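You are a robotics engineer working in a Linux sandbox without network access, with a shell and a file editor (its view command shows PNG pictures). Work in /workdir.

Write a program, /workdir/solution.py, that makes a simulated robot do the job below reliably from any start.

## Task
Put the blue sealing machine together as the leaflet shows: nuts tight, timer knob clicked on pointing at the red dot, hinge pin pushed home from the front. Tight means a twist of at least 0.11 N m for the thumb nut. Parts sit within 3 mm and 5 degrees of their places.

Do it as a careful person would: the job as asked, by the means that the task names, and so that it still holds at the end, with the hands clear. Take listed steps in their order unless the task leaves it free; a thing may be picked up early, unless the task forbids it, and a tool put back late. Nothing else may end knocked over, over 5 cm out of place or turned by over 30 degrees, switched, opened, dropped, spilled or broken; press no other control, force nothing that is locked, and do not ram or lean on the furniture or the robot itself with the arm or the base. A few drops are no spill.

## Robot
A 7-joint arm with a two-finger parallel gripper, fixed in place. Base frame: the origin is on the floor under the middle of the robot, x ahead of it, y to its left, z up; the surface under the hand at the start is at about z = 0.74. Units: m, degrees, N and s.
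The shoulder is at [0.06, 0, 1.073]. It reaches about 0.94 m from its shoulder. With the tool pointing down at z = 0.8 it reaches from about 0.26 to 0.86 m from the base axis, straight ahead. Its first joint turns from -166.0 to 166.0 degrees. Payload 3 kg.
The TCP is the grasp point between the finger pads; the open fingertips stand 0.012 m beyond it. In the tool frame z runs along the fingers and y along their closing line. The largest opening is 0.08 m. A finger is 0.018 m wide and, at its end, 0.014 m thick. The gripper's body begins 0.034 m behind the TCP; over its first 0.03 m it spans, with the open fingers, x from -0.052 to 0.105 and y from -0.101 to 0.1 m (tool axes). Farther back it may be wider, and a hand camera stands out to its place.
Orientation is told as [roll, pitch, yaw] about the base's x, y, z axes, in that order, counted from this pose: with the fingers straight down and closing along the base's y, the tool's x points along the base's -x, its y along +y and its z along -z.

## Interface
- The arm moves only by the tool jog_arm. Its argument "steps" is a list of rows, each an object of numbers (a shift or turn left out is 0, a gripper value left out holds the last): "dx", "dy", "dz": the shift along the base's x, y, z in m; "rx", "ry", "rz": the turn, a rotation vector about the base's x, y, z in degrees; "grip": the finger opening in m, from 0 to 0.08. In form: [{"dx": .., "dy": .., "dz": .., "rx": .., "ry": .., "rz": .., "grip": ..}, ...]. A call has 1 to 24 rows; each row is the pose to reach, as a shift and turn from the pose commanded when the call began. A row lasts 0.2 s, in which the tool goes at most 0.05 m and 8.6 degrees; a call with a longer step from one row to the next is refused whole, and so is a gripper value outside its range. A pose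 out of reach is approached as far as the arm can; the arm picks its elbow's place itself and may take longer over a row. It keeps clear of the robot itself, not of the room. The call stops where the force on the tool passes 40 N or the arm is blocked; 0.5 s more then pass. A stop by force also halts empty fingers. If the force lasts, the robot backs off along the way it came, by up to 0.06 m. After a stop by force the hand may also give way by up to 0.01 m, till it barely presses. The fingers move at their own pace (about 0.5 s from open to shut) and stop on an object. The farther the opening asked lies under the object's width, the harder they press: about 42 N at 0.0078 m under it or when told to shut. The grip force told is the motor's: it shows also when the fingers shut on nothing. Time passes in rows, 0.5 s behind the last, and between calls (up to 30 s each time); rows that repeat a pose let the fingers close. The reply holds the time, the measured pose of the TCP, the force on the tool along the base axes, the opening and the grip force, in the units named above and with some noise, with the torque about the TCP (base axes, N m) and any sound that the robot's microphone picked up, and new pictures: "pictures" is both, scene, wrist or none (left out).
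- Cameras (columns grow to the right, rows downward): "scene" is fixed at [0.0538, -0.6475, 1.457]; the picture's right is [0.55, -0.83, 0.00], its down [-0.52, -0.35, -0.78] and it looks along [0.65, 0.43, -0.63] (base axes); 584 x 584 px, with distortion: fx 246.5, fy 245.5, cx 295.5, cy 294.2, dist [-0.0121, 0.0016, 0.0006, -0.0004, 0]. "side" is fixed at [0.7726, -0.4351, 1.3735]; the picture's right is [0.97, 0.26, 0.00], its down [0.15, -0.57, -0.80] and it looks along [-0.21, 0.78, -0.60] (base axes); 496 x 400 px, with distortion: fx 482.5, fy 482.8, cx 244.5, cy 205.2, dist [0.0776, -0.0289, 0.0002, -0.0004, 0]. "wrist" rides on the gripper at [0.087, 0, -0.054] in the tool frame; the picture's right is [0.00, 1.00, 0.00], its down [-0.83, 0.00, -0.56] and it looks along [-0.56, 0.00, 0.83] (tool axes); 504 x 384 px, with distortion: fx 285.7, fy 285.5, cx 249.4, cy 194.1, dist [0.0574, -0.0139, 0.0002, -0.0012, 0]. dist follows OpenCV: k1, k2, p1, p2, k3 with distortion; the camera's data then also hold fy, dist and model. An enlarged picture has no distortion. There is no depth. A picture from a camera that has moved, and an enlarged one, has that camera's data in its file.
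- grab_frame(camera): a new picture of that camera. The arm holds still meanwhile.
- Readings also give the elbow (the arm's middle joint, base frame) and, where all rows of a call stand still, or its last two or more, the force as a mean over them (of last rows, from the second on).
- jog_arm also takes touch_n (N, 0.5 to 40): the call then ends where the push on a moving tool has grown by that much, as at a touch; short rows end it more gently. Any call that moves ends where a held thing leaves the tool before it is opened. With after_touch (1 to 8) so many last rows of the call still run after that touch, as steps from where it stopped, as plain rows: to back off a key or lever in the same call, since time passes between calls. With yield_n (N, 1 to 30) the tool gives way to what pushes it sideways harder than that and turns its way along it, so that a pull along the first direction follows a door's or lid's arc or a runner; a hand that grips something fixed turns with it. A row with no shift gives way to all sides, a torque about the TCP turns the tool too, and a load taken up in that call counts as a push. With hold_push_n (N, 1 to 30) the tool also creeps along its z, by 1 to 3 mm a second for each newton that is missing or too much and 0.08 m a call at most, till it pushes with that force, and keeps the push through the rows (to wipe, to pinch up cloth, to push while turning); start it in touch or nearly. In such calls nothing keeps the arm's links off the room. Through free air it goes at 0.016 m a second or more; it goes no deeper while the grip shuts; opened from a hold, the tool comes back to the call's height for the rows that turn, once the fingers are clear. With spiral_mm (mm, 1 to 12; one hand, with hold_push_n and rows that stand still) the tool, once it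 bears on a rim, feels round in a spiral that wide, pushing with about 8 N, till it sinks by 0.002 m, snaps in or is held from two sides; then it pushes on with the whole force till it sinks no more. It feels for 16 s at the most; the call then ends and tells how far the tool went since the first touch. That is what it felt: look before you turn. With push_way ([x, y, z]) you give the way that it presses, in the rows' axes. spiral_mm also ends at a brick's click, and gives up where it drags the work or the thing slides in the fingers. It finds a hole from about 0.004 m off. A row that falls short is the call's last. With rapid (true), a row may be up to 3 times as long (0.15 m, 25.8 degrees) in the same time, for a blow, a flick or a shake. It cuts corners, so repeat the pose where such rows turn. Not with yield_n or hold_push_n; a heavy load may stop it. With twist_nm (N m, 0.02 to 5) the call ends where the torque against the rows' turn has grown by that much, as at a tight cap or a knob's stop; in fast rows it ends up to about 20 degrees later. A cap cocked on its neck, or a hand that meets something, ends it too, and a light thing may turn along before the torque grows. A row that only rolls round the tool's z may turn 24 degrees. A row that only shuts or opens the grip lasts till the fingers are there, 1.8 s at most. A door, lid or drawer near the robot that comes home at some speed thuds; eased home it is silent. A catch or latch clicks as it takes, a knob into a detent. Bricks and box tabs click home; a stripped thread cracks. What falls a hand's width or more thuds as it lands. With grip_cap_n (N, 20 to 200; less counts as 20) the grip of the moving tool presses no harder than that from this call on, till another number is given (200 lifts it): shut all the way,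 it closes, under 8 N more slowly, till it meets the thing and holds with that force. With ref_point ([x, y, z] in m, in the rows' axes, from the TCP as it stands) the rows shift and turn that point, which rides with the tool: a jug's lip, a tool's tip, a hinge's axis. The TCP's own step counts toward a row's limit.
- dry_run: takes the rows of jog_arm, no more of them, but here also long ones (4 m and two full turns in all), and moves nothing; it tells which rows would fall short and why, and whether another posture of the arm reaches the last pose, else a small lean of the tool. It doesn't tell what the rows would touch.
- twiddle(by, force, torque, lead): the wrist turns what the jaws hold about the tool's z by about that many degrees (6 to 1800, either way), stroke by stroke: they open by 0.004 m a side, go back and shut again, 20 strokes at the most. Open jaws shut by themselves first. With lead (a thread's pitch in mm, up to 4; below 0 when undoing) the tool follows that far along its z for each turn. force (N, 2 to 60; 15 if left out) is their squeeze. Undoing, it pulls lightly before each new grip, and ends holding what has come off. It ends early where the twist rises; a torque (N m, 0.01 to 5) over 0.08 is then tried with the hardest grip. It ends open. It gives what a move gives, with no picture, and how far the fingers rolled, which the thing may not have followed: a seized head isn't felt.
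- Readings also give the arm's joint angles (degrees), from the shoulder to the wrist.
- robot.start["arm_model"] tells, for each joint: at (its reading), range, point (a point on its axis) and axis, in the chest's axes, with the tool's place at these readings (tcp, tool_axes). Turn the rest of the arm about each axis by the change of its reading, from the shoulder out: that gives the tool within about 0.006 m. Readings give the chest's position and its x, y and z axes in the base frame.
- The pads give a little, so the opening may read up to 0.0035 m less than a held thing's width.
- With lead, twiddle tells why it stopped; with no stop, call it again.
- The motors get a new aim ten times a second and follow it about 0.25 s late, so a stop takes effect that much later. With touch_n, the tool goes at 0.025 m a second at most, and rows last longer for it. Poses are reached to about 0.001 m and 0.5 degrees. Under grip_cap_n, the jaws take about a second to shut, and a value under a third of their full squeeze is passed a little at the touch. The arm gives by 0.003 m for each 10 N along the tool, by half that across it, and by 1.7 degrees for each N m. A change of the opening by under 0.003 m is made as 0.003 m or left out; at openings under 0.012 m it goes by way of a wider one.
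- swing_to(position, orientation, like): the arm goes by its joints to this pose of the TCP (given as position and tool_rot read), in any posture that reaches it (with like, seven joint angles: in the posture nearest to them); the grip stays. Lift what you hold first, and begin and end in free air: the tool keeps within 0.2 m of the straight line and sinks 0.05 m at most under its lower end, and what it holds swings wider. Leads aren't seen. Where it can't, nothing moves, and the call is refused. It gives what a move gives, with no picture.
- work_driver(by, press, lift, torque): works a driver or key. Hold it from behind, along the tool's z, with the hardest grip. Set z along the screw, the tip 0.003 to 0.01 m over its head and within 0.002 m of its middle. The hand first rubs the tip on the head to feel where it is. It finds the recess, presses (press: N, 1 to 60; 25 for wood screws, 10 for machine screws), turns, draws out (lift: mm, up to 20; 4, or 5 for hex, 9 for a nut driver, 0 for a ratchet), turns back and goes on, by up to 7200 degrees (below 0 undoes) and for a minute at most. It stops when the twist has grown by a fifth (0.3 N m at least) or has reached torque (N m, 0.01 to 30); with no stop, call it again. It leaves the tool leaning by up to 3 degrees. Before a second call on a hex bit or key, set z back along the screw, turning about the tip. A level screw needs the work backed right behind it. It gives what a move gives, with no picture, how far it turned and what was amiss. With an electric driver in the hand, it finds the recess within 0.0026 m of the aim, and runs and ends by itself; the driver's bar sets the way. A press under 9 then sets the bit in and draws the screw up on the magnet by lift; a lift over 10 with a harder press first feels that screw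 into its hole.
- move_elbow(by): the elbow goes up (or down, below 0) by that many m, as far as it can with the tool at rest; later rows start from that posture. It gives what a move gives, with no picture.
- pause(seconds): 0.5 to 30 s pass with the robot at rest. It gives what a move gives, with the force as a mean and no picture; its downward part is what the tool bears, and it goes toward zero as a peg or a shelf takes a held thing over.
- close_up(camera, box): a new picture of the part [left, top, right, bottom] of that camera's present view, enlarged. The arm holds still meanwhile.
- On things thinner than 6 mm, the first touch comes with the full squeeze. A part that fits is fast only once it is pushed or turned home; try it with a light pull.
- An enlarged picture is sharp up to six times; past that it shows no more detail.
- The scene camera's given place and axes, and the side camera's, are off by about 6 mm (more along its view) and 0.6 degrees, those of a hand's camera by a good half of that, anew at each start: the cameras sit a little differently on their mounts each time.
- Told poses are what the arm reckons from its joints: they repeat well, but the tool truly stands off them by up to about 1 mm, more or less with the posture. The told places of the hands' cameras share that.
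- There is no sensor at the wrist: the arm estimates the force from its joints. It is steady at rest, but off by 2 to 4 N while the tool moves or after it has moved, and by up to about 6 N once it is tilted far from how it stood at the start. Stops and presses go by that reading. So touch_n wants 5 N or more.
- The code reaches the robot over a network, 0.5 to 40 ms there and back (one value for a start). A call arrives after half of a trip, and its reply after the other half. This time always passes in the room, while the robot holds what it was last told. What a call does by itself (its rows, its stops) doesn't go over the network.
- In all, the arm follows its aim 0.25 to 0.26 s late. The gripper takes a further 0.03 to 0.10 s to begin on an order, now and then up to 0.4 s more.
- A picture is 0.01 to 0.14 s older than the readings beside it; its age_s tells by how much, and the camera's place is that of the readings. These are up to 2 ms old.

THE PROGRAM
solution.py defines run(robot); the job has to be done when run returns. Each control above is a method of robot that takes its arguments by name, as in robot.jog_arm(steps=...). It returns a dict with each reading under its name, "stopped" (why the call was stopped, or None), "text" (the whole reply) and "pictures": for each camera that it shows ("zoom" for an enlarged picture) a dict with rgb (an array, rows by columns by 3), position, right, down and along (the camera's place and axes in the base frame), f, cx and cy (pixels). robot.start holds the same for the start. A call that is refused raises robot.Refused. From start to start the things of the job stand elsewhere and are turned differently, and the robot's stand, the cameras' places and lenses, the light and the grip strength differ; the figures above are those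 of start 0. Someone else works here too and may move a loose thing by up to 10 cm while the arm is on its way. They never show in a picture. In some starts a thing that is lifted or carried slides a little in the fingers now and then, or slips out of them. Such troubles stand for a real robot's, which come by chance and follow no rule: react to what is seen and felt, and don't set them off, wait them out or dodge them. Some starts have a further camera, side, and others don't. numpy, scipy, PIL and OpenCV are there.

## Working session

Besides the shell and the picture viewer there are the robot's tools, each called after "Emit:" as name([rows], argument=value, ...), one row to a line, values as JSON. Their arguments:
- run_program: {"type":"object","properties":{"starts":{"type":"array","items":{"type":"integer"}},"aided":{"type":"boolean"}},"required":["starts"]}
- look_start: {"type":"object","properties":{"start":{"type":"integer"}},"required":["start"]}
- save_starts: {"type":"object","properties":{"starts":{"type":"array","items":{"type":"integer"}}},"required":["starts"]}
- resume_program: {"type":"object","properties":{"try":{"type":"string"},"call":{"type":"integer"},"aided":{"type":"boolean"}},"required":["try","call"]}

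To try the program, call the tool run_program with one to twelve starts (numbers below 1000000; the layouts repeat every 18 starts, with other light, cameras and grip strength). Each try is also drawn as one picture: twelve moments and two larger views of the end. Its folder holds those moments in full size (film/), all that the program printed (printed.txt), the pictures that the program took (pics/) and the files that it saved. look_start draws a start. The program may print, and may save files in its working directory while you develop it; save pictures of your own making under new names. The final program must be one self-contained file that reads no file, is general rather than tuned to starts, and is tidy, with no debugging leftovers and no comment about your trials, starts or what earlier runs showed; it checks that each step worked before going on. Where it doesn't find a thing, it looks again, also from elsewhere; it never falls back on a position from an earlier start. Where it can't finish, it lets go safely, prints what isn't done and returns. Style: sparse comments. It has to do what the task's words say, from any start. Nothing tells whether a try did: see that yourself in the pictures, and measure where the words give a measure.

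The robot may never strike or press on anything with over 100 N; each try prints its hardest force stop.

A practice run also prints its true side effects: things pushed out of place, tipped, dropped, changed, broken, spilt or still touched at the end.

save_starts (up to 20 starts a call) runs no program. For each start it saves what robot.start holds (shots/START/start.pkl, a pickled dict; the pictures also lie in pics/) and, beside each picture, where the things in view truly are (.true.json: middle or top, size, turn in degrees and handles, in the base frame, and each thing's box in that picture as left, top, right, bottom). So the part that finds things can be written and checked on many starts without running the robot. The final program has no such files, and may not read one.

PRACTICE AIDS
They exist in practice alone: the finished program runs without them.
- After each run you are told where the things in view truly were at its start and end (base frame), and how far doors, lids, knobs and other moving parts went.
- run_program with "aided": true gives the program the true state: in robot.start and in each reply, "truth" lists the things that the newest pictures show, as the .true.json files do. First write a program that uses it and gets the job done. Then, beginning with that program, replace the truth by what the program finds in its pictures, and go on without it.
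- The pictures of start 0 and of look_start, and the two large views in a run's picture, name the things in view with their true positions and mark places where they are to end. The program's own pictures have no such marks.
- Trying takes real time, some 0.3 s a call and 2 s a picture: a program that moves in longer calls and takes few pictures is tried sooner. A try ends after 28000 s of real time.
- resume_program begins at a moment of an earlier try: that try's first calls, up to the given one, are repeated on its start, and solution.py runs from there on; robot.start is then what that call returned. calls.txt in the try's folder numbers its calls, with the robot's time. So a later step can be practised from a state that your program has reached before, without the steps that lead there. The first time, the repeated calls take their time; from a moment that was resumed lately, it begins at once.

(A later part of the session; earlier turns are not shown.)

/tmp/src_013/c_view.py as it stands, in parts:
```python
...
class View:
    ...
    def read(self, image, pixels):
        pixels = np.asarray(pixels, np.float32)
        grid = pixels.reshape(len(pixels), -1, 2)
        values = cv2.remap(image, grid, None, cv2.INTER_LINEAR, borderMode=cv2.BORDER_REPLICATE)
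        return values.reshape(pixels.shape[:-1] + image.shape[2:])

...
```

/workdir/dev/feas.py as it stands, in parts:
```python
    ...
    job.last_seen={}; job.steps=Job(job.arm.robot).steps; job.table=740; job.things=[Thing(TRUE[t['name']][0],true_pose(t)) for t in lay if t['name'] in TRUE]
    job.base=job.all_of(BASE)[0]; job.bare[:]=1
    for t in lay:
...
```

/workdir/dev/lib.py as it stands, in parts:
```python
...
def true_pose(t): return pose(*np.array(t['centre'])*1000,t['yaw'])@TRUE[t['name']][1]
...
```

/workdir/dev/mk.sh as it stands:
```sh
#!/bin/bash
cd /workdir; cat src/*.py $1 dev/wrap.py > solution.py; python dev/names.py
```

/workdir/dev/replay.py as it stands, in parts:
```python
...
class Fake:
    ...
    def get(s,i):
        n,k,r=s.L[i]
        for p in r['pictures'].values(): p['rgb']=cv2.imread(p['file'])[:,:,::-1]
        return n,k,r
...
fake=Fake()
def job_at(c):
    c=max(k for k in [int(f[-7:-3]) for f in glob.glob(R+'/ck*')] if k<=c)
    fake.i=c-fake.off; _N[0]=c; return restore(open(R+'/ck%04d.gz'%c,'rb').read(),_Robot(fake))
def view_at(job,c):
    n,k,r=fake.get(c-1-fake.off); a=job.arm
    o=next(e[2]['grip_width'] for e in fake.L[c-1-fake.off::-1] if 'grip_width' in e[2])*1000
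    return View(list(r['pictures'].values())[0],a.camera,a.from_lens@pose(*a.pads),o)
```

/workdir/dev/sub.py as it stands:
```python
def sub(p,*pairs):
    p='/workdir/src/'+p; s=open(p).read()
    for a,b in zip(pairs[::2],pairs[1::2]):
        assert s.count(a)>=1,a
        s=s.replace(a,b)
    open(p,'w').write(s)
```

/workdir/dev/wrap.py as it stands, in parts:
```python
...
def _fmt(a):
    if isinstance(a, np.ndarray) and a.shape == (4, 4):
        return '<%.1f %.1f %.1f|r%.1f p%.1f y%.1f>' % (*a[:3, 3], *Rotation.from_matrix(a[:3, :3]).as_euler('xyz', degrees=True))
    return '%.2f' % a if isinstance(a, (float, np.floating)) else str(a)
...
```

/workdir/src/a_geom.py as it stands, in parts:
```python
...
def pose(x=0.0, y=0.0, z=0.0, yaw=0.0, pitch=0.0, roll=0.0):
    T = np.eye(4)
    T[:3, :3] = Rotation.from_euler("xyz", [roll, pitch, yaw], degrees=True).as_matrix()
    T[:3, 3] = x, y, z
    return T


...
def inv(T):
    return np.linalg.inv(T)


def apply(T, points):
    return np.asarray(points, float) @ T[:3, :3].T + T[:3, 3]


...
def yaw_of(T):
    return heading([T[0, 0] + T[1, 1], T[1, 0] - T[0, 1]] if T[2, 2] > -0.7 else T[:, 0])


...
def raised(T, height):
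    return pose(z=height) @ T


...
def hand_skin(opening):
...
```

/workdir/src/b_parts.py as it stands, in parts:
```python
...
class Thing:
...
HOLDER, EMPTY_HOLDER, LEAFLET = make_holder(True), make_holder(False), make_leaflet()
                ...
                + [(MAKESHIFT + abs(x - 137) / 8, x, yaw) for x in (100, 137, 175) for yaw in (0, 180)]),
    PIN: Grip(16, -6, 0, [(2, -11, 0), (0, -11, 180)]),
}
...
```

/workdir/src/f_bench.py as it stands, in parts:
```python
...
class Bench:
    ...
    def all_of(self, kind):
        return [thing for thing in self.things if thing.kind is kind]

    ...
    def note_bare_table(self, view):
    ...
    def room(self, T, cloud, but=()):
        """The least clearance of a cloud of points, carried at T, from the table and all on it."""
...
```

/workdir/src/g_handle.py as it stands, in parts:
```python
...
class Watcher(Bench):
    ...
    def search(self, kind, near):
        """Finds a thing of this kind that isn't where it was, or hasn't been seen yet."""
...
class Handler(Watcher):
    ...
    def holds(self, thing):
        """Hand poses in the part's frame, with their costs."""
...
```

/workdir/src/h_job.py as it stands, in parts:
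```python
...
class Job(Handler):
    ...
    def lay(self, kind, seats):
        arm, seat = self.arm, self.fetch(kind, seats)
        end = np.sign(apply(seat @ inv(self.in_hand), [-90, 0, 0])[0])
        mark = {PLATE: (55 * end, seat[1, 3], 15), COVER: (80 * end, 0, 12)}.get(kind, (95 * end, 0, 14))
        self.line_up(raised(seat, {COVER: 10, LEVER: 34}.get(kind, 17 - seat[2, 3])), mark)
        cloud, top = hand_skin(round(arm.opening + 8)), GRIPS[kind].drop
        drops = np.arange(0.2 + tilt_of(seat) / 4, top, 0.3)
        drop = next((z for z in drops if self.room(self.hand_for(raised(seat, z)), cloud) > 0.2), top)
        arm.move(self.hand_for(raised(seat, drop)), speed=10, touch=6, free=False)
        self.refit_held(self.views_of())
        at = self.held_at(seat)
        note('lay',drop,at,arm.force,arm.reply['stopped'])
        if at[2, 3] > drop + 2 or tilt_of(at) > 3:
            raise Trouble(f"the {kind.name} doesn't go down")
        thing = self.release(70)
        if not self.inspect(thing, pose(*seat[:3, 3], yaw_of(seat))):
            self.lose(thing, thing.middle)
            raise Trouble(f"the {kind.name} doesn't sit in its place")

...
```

Emit:
run_program(starts=[0,3,5,10], aided=true)

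```text
start 0: the program ran to its end; ended at 198 s after 142 calls; force stops 0; side effects: none; picture: runs/018_start0/film.png
truly, at the start (base frame, m): sealer base middle [0.695, 0.236, 0.788], turned -102.0 degrees; insulating bar middle [0.606, 0.602, 0.754], turned 13.0 degrees; heating wire middle [0.626, 0.514, 0.753], turned 13.0 degrees; wire cover middle [0.616, 0.557, 0.756], turned 13.0 degrees; clamp plate middle [0.596, 0.644, 0.753], turned 13.0 degrees; clamp plate middle [0.635, 0.474, 0.753], turned 13.0 degrees; pressing arm middle [0.471, 0.321, 0.755], turned -85.0 degrees; hinge pin middle [0.485, 0.108, 0.767], turned -60.0 degrees; thumb nut middle [0.556, 0.1, 0.747], turned 87.0 degrees; thumb nut middle [0.585, 0.044, 0.747], turned 86.0 degrees; thumb nut middle [0.65, 0.011, 0.747], turned 88.0 degrees; thumb nut middle [0.607, -0.009, 0.747], turned 116.0 degrees; timer knob middle [0.834, 0.109, 0.748], turned -80.0 degrees; short divider middle [0.6, -0.166, 0.759], turned -90.0 degrees; tartlet insert middle [0.525, -0.166, 0.751], turned -91.0 degrees; short divider middle [0.64, -0.166, 0.759], turned -90.0 degrees
truly, at the end (base frame, m): sealer base middle [0.695, 0.236, 0.788], turned -102.0 degrees; insulating bar middle [0.606, 0.602, 0.754], turned 13.0 degrees; heating wire middle [0.626, 0.514, 0.753], turned 13.0 degrees; wire cover middle [0.616, 0.557, 0.756], turned 13.0 degrees; clamp plate middle [0.596, 0.644, 0.753], turned 13.0 degrees; clamp plate middle [0.635, 0.474, 0.753], turned 13.0 degrees; pressing arm middle [0.693, 0.225, 0.82], turned -102.0 degrees; hinge pin middle [0.715, 0.359, 0.826], turned -102.0 degrees; thumb nut middle [0.556, 0.1, 0.747], turned 87.0 degrees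; thumb nut middle [0.585, 0.044, 0.747], turned 86.0 degrees; thumb nut middle [0.65, 0.011, 0.747], turned 88.0 degrees; thumb nut middle [0.607, -0.009, 0.747], turned 116.0 degrees; timer knob middle [0.834, 0.109, 0.748], turned -80.0 degrees; sealer leaflet middle [0.908, 0.366, 0.873], turned -84.0 degrees; parts rest middle [0.616, 0.558, 0.746], turned -77.0 degrees; pin block middle [0.485, 0.108, 0.761], turned -60.0 degrees

start 3: the program ran to its end; ended at 297 s after 187 calls; force stops 0; side effects: none; picture: runs/018_start3/film.png
truly, at the start (base frame, m): sealer base middle [0.491, 0.127, 0.788], turned 84.0 degrees; insulating bar middle [0.652, 0.52, 0.754], turned -14.0 degrees; heating wire middle [0.629, 0.431, 0.753], turned -14.0 degrees; wire cover middle [0.64, 0.475, 0.756], turned -14.0 degrees; clamp plate middle [0.663, 0.561, 0.753], turned -14.0 degrees; clamp plate middle [0.619, 0.392, 0.753], turned -14.0 degrees; pressing arm middle [0.753, 0.168, 0.755], turned -111.0 degrees; hinge pin middle [0.615, 0.004, 0.767], turned -72.0 degrees; thumb nut middle [0.654, 0.08, 0.747], turned 65.0 degrees; thumb nut middle [0.687, -0.069, 0.747], turned 78.0 degrees; thumb nut middle [0.737, -0.012, 0.747], turned 21.0 degrees; thumb nut middle [0.855, -0.072, 0.747], turned 123.0 degrees; timer knob middle [0.891, -0.029, 0.748], turned -171.0 degrees; parts rest middle [0.641, 0.476, 0.746], turned -104.0 degrees
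truly, at the end (base frame, m): sealer base middle [0.491, 0.127, 0.788], turned 84.0 degrees; insulating bar middle [0.652, 0.52, 0.754], turned -14.0 degrees; heating wire middle [0.629, 0.431, 0.753], turned -14.0 degrees; wire cover middle [0.64, 0.475, 0.756], turned -14.0 degrees; clamp plate middle [0.663, 0.561, 0.753], turned -14.0 degrees; clamp plate middle [0.619, 0.392, 0.753], turned -14.0 degrees; pressing arm middle [0.491, 0.138, 0.82], turned 84.0 degrees; hinge pin middle [0.615, 0.004, 0.767], turned -72.0 degrees; thumb nut middle [0.654, 0.08, 0.747], turned 65.0 degrees; thumb nut middle [0.687, -0.069, 0.747], turned 78.0 degrees; thumb nut middle [0.737, -0.012, 0.747], turned 21.0 degrees; thumb nut middle [0.855, -0.072, 0.747], turned 123.0 degrees; timer knob middle [0.891, -0.029, 0.748], turned -171.0 degrees; pin block middle [0.616, 0.004, 0.761], turned -72.0 degrees; tartlet insert middle [0.575, -0.216, 0.751], turned -91.0 degrees; short divider middle [0.65, -0.216, 0.759], turned -90.0 degrees
Gave up: the hinge pin can't be taken as it lies. Not fitted: hinge pin.

start 5: the program ran to its end; ended at 126 s after 83 calls; force stops 0; side effects: none; picture: runs/018_start5/film.png
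truly, at the start (base frame, m): sealer base middle [0.743, 0.34, 0.788], turned -90.0 degrees; insulating bar middle [0.561, 0.641, 0.754], turned -10.0 degrees; heating wire middle [0.545, 0.552, 0.753], turned -10.0 degrees; wire cover middle [0.553, 0.596, 0.756], turned -10.0 degrees; clamp plate middle [0.568, 0.684, 0.753], turned -10.0 degrees; clamp plate middle [0.538, 0.511, 0.753], turned -10.0 degrees; pressing arm middle [0.523, 0.291, 0.755], turned 143.0 degrees; hinge pin middle [0.53, 0.13, 0.767], turned -102.0 degrees; thumb nut middle [0.61, 0.142, 0.747], turned 164.0 degrees; thumb nut middle [0.591, 0.06, 0.747], turned 100.0 degrees; thumb nut middle [0.804, 0.147, 0.747], turned 110.0 degrees; thumb nut middle [0.653, 0.07, 0.747], turned 84.0 degrees; timer knob middle [0.727, 0.139, 0.748], turned -65.0 degrees; tartlet insert middle [0.525, -0.066, 0.751], turned -91.0 degrees; short divider middle [0.6, -0.066, 0.759], turned -90.0 degrees; short divider middle [0.64, -0.066, 0.759], turned -90.0 degrees
truly, at the end (base frame, m): sealer base middle [0.744, 0.34, 0.788], turned -90.0 degrees; insulating bar middle [0.561, 0.641, 0.754], turned -10.0 degrees; heating wire middle [0.545, 0.552, 0.753], turned -10.0 degrees; wire cover middle [0.553, 0.596, 0.756], turned -10.0 degrees; clamp plate middle [0.568, 0.684, 0.753], turned -10.0 degrees; clamp plate middle [0.538, 0.511, 0.753], turned -10.0 degrees; pressing arm middle [0.744, 0.329, 0.82], turned -90.0 degrees; hinge pin middle [0.74, 0.465, 0.826], turned -91.0 degrees; thumb nut middle [0.61, 0.142, 0.747], turned 164.0 degrees; thumb nut middle [0.591, 0.06, 0.747], turned 100.0 degrees; thumb nut middle [0.804, 0.147, 0.747], turned 110.0 degrees; thumb nut middle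 [0.653, 0.07, 0.747], turned 84.0 degrees; timer knob middle [0.727, 0.139, 0.748], turned -65.0 degrees; sealer leaflet middle [0.916, 0.395, 0.873], turned -86.0 degrees; parts rest middle [0.553, 0.597, 0.746], turned -100.0 degrees; pin block middle [0.53, 0.13, 0.761], turned -102.0 degrees

start 10: the program ran to its end; ended at 119 s after 81 calls; force stops 0; side effects: none; picture: runs/018_start10/film.png
truly, at the start (base frame, m): sealer base middle [0.794, 0.184, 0.788], turned -97.0 degrees; insulating bar middle [0.642, 0.549, 0.754], turned 5.0 degrees; heating wire middle [0.65, 0.458, 0.753], turned 5.0 degrees; wire cover middle [0.646, 0.503, 0.756], turned 5.0 degrees; clamp plate middle [0.638, 0.592, 0.753], turned 5.0 degrees; clamp plate middle [0.654, 0.418, 0.753], turned 5.0 degrees; pressing arm middle [0.531, 0.234, 0.755], turned -138.0 degrees; hinge pin middle [0.495, 0.053, 0.767], turned -57.0 degrees; thumb nut middle [0.698, 0.11, 0.747], turned 67.0 degrees; thumb nut middle [0.62, -0.066, 0.747], turned 64.0 degrees; thumb nut middle [0.704, 0.063, 0.747], turned 94.0 degrees; thumb nut middle [0.608, -0.011, 0.747], turned 76.0 degrees; timer knob middle [0.79, -0.028, 0.748], turned -17.0 degrees; tartlet insert middle [0.575, -0.216, 0.751], turned -91.0 degrees
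truly, at the end (base frame, m): sealer base middle [0.794, 0.184, 0.788], turned -97.0 degrees; insulating bar middle [0.642, 0.549, 0.754], turned 5.0 degrees; heating wire middle [0.65, 0.458, 0.753], turned 5.0 degrees; wire cover middle [0.646, 0.503, 0.756], turned 5.0 degrees; clamp plate middle [0.638, 0.592, 0.753], turned 5.0 degrees; clamp plate middle [0.654, 0.418, 0.753], turned 5.0 degrees; pressing arm middle [0.793, 0.172, 0.82], turned -97.0 degrees; hinge pin middle [0.805, 0.309, 0.826], turned -97.0 degrees; thumb nut middle [0.698, 0.11, 0.747], turned 67.0 degrees; thumb nut middle [0.62, -0.066, 0.747], turned 64.0 degrees; thumb nut middle [0.704, 0.063, 0.747], turned 94.0 degrees; thumb nut middle [0.608, -0.011, 0.747], turned 76.0 degrees; timer knob middle [0.79, -0.028, 0.748], turned -17.0 degrees; sealer leaflet middle [0.971, 0.201, 0.873], turned -89.0 degrees; parts rest middle [0.646, 0.504, 0.746], turned -85.0 degrees; pin block middle [0.495, 0.053, 0.761], turned -57.0 degrees
```

```bash
cd /workdir; for s in 0 5 10; do echo == $s; grep '^\[' runs/018_start$s/log.txt | sed -n '/drawn/,$p' | grep -v 'refit_base\|mispl\|STEP' | sed 's/refit_held pin <[^>]*>//' | cut -c1-130 | head -40; done; python - <<'E'
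for RUN in ('018_start0','018_start5','018_start10'):
    exec(open('/workdir/dev/replay.py').read())
    for c,(n,k,r) in enumerate(fake.L):
        tr={t['name']:t for t in r.get('truth',[])}
        if n=='grab_frame' and 'hinge pin' in tr and 'sealer base' in tr and tr['hinge pin']['centre'][2]>.8 and c<90:
            B=true_pose(tr['sealer base']); p=tr['hinge pin']
            print(RUN,c+1,apply(inv(B),np.array(p['centre'])*1000),p.get('tilt'),round(p['yaw']-tr['sealer base']['yaw'],1))
E
```

```text
== 0
[92 t135] drawn [-0.5  0.5 -1.2]
[97 t138]     moved <-0.1 0.0 0.1|r0.0 p-0.6 y0.5> 0.97
[102 t140]     moved <-0.0 0.1 0.0|r-0.0 p-0.1 y0.0> 0.96
[103 t142] lined <0.1 0.0 0.1|r0.1 p-0.3 y-0.1> slack 118.91
[105 t146] pin in 0 <-17.0 0.3 0.4|r-0.3 p0.1 y-0.1> [-1.4 -0.1 -0.5]
[109 t154] touch <677.5 366.0 830.7|r-0.3 p0.6 y-12.7> [-0.4  0.4  0.4]
[110 t156] pushed <-23.3 0.3 4.1|r-0.3 p0.6 y-0.8> [-1.2 -0.7  0.5] False
[114 t158] INSPECT hinge pin <-0.2 0.3 -0.0|r0.0 p0.1 y0.2> 0.97
[118 t163] PULL 1 [-1.   0.3  0. ]
[119 t164] PULL 2 [-1.   0.2  0. ]
[120 t164] PULL 3 [-0.8 -0.8  0.1]
[121 t165] PULL 4 [0.2 0.3 0.2]
[128 t181] SQUEEZE 54.20 41.90 False False
[134 t191] PULL 1 [-1.1 -0.6  0.3]
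[135 t191] PULL 2 [ 0.  -0.3 -0.1]
[136 t192] PULL 3 [ 1.8 -0.9 -1. ]
[137 t193] PULL 4 [ 0.6 -1.9 -0.5]
[142 t198] end 303.19 36.90
== 5
[58 t98] drawn [ 1.  -0.7 -0.2]
[63 t102]     moved <0.0 -0.0 -0.1|r0.1 p1.3 y0.2> 0.97
[68 t103]     moved <0.6 0.0 -0.2|r-0.0 p-0.1 y-0.0> 0.86
[69 t105] lined <-0.2 0.1 0.3|r0.1 p-0.2 y-0.1> slack 69.09
[71 t110] pin in 0 <-17.0 -0.2 -0.1|r0.1 p-0.2 y-0.1> [ 0.7  0.4 -1.3]
[75 t119] touch <701.4 466.3 831.3|r0.0 p-7.3 y-0.3> [ 0.2 -0.8 -1.4]
[76 t120] touch <701.6 466.0 832.1|r-0.1 p-7.0 y-0.2> [-0.3 -0.8 -0.9]
[77 t121] pushed <-22.4 0.8 3.9|r-0.1 p-6.9 y0.0> [ 0.2 -0.7 -1.1] False
[81 t123] INSPECT hinge pin <-0.2 -0.3 0.0|r0.0 p0.1 y0.0> 0.97
[83 t126] end 200.90 28.91
== 10
[55 t90] drawn [0.9 1.4 1. ]
[60 t94]     moved <-0.5 0.0 0.9|r0.0 p-0.9 y0.3> 0.97
[65 t96]     moved <0.1 0.0 -0.1|r-0.0 p-0.5 y-0.0> 0.96
[68 t99] lined <-0.5 -0.2 -0.3|r0.0 p-0.1 y0.0> slack 65.68
[70 t105] pin in 0 <-16.6 0.4 -0.1|r0.0 p-0.1 y0.0> [1.6 0.  1. ]
[74 t113] touch <766.9 316.1 832.2|r0.0 p1.5 y-7.4> [-0.6 -0.3  1.4]
[75 t114] pushed <-21.7 0.6 4.9|r0.0 p1.5 y-0.4> [ 0.  -0.4  1.6] False
[79 t116] INSPECT hinge pin <-0.6 0.5 0.5|r-0.0 p0.1 y-0.1> 0.96
[81 t119] end 194.21 28.02
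018_start5 60 [-145.5  -60.    71.2] 88 0.0
018_start5 65 [-144.5  -60.    31.2] 90 0.0
018_start5 80 [-144.5   -4.    28.2] 91 -1.0
018_start10 57 [-145.15  -59.76   72.2 ] 90 0.0
018_start10 62 [-144.16  -59.64   31.2 ] 90 0.0
018_start10 78 [-144.91   -4.32   28.2 ] 91 0.0
```

```bash
cd /workdir; cat > dev/lg.sh <<'E'
#!/bin/bash
grep '^\[' /workdir/runs/$1_start$2/log.txt | grep -v '\]    \|STEP\|press <\|lined' | cut -c1-${3:-150}
E
chmod +x dev/lg.sh; grep '^11[78] ' runs/018_start0/replies.txt | grep -o 'grip_width[^|]*'; dev/lg.sh 018 0 130| head -20; cat > /tmp/t.py <<'E'
RUN='018_start3'
exec(open('/workdir/dev/replay.py').read()); locate=_locate
import re as _re
c=int(_re.search(r'\[(\d+) t\d+\] confirm pin',open(R+'/log.txt').read())[1])
job=job_at(c-1); h=job.all_of(HOLDER)[0]; job.note_bare_table(view_at(job,c-1))
cloud=hand_skin(25)
for cost,hold in job.holds(h):
    out=[]
    if abs(yaw_of(hold))>90 or hold[1,2]>0 or cost>14: continue
    for back in (0,51):
        T=h.pose@pose(-back)@hold
        rs=[job.room(T,cloud[i:i+1]) for i in range(len(cloud))]; i=np.argmin(rs)
        out+=[round(rs[i],1),cloud[i,:3].round(),apply(T,cloud[i,:3]).round()]
    print(_fmt(hold),*out)
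cv2.imwrite('/workdir/pics/m.png',cv2.resize(job.bare[140:380,260:420].T[::-1,::-1]*255,None,fx=2,fy=2,interpolation=0))
E
python /tmp/t.py | cut -c1-200
```

```text
grip_width: 0.0144 
grip_width: 0.0144 
[22 t36] calib [ 4.2   1.54  2.4  -0.1   0.01  0.04] [ 0.88 -0.12 -0.12] 0.89 [0.89, 0.82, 0.93, 0.91, 0.74, 0.79, 0.78] <690.3 21
[24 t59] confirm pressing arm <459.2 455.5 760.2|r-0.0 p-0.1 y-85.3> 0.82 <459.2 455.6 760.0|r-0.0 p-0.0 y-85.4> 0.82
[30 t64] take pressing arm hold <163.0 0.0 5.6|r0.0 p0.0 y180.0> err <0.1 -0.6 -0.1|r0.2 p0.0 y0.1> 27.70 42.00 slack 288.97
[42 t75] lay 0.20 <-0.7 -0.2 2.5|r0.1 p0.7 y0.1> [-1.5  0.1 -0.9] None
[42 t75] TROUBLE the pressing arm doesn't go down
[55 t88] lay 0.20 <-0.8 -0.7 2.6|r0.0 p0.5 y0.2> [-1.2  0.4  0.3] None
[55 t88] TROUBLE the pressing arm doesn't go down
[55 t88] set down <377.5 346.6 766.5|r-0.3 p0.7 y94.6> <363.4 509.3 760.7|r0.0 p0.0 y-85.0>
[61 t101] confirm pressing arm <364.9 507.9 760.5|r-0.0 p-0.0 y-85.3> 0.83 <364.9 507.9 760.5|r-0.0 p-0.0 y-85.3> 0.82
[67 t107] take pressing arm hold <163.0 -0.0 5.6|r0.0 p0.0 y180.0> err <-0.0 0.1 -0.2|r-0.1 p-0.1 y-0.1> 27.70 42.30 slack 323.89
[78 t118] lay 0.20 <-0.6 -0.2 1.6|r0.2 p0.4 y0.1> [-0.4  1.3 -0.8] None
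[82 t120] INSPECT pressing arm <-0.2 0.4 -0.2|r-0.0 p0.0 y-0.0> 0.87
[85 t126] confirm pin block <471.4 98.7 767.3|r-0.0 p0.0 y28.7> 0.59 <471.4 98.7 767.2|r0.0 p0.0 y29.0> 0.62
[91 t132] take pin block hold <-11.0 0.0 4.6|r0.0 p0.0 y-0.0> err <0.2 0.3 -0.3|r0.1 p-0.1 y-0.2> 14.40 41.70 slack 381.91
[92 t135] drawn [-0.5  0.5 -1.2]
[105 t146] pin in 0 <-17.0 0.3 0.4|r-0.3 p0.1 y-0.1> [-1.4 -0.1 -0.5]
[109 t154] touch <677.5 366.0 830.7|r-0.3 p0.6 y-12.7> [-0.4  0.4  0.4]
[110 t156] pushed <-23.3 0.3 4.1|r-0.3 p0.6 y-0.8> [-1.2 -0.7  0.5] False
[114 t158] INSPECT hinge pin <-0.2 0.3 -0.0|r0.0 p0.1 y0.2> 0.97
[118 t163] PULL 1 [-1.   0.3  0. ]
<-11.0 0.0 4.6|r0.0 p0.0 y0.0> 2.0 [-89.  14.  46.] [499. -19. 818.] -12.3 [-22. 102.  34.] [488.  70. 806.]
<-11.5 0.0 4.6|r0.0 p-6.0 y0.0> -0.7 [-89.  14.  46.] [495. -20. 809.] -15.9 [-22. 102.  34.] [484.  68. 804.]
<-10.5 0.0 4.6|r0.0 p6.0 y0.0> 0.5 [-102.   14.   46.] [492. -21. 829.] -8.5 [-22. 102.  34.] [492.  71. 808.]
<-12.0 0.0 4.5|r0.0 p-12.0 y0.0> -4.4 [-89.  14.  46.] [491. -22. 799.] -16.6 [-22. 102.  34.] [481.  67. 801.]
<-10.0 0.0 4.5|r0.0 p12.0 y0.0> -0.1 [10. 15.  9.] [595.  13. 779.] -4.5 [-22. 102.  34.] [496.  72. 810.]
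<-12.3 0.0 4.4|r0.0 p-17.0 y0.0> -9.0 [-75.  14.  46.] [502. -18. 794.] -17.1 [-22.  91.  34.] [481.  56. 798.]
<-9.7 0.0 4.4|r0.0 p17.0 y0.0> -1.1 [ 10. -12.   9.] [605. -14. 778.] -1.1 [-22. 102.  34.] [500.  73. 811.]
<-12.7 0.0 4.3|r0.0 p-22.0 y0.0> -11.2 [-75.  14.  46.] [500. -19. 787.] -16.8 [-31.  45.  65.] [474.   5. 821.]
<-9.3 0.0 4.3|r0.0 p22.0 y0.0> -1.9 [ 10. -12.   9.] [605. -13. 777.] 0.5 [  0. 102.  34.] [523.  81. 804.]
<-12.2 -0.7 4.4|r9.4 p-14.8 y-2.4> -4.1 [-75.  14.  46.] [504. -23. 799.] -17.6 [-22. 102.  34.] [481.  61. 815.]
<-12.2 -1.4 4.2|r18.8 p-14.2 y-4.8> -1.2 [-75.  14.  46.] [505. -27. 800.] -11.3 [-22. 102.  34.] [484.  53. 830.]
<-11.0 -0.7 4.5|r9.1 p0.0 y0.0> 2.5 [ 10. -12. -11.] [601. -14. 760.] -9.3 [-22. 102.  34.] [490.  63. 822.]
<-11.0 -1.4 4.4|r18.2 p0.0 y0.0> 2.5 [ 10. -12. -11.] [600. -12. 758.] -4.4 [-22. 102.  34.] [493.  53. 836.]
<-9.8 -0.7 4.4|r9.4 p14.8 y2.4> -0.7 [10. 12.  9.] [597.   8. 780.] 0.8 [-22. 102.  34.] [501.  65. 826.]
<-9.8 -1.4 4.2|r18.8 p14.2 y4.8> -0.7 [ 10. -12.   9.] [605. -16. 774.] 3.3 [-10.  27. -11.] [521.   1. 773.]
```

View /workdir/pics/m.png

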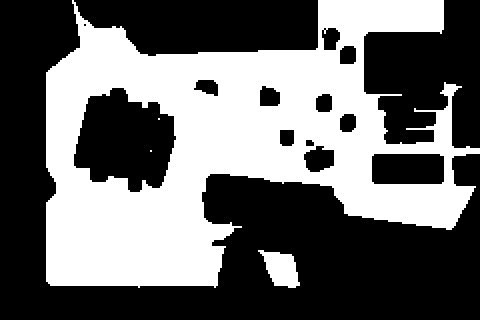

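```bash
cd /workdir; cat > /tmp/s.py <<'E'
exec(open('dev/sub.py').read())
sub('b_parts.py','[(2, -11, 0), (0, -11, 180)]','[(2, -11, 0), (0, -11, 180), (5, -13, 0), (3, -13, 180)]')
sub('h_job.py','if at[2, 3] > drop + 2 or','if (apply(at, kind.middle) - kind.middle)[2] > drop + 2 or')
s=open('dev/feas.py').read()
s=s.replace("    job.base=","    if not job.all_of(HOLDER): job.things+=[Thing(HOLDER,raised(true_pose({**t,'name':'pin block'}),-6)) for t in lay if t['name']=='hinge pin']\n    job.base=",1)
open('dev/feas.py','w').write(s)
E
python /tmp/s.py; nproc; for g in "0 1 2 3 4" "5 6 7 8" "9 10 11 12" "13 14 15 16 17"; do python dev/feas.py $g & done | sort -n; wait; dev/mk.sh
```

```text
2
0 noleaf bar:p-6 plate:p-17 arm:x163
1  plate:p-12 knob:p-6 arm:x162
2  nut:p-12/17 nut:p-17/17 knob:p-6 arm:x163
3 noleaf plate:p-12 nut:p-6/17 knob:p17 arm:stage(p0)x97 pin:p14r19
4 noleaf plate:stage(p0) nut:p-6/17 knob:p-22 arm:x163
5  bar:p-12 plate:stage(p15r-7) nut:p-6/17p-7 knob:p-6 arm:x163 pin:p-6
6 noleaf bar:stage(p-15r-14) plate:p-17 nut:p-6/17 nut:p6/17 arm:x163
7  nut:p6/17 arm:x162
8 noleaf bar:p-12 plate:p-6 plate:p-27 nut:p-12/9p-13 arm:x163 pin:p-12
9  plate:p-6 nut:stage(p0)/17 arm:x163
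10  plate:p-17 nut:p12/17 nut:p-12/17 arm:x163
11  bar:stage(p0r7) plate:p-17 nut:stage(p0r11)/17 arm:x163
12 noleaf bar:p-17 plate:stage(p-22r14)p-12 arm:x162
13  plate:p-12 nut:p-12/17 arm:stage(p-6)x97
14  bar:p-6 plate:p-22 arm:x163
15 noleaf bar:stage(p0r7) plate:p-17 nut:p12/17 arm:x162
16  bar:stage(p-17) cover:p-6 plate:stage(p27) nut:p-12/11p-13 knob:p22 arm:x97 pin:p-6
17 noleaf nut:p6/17 arm:x163
```

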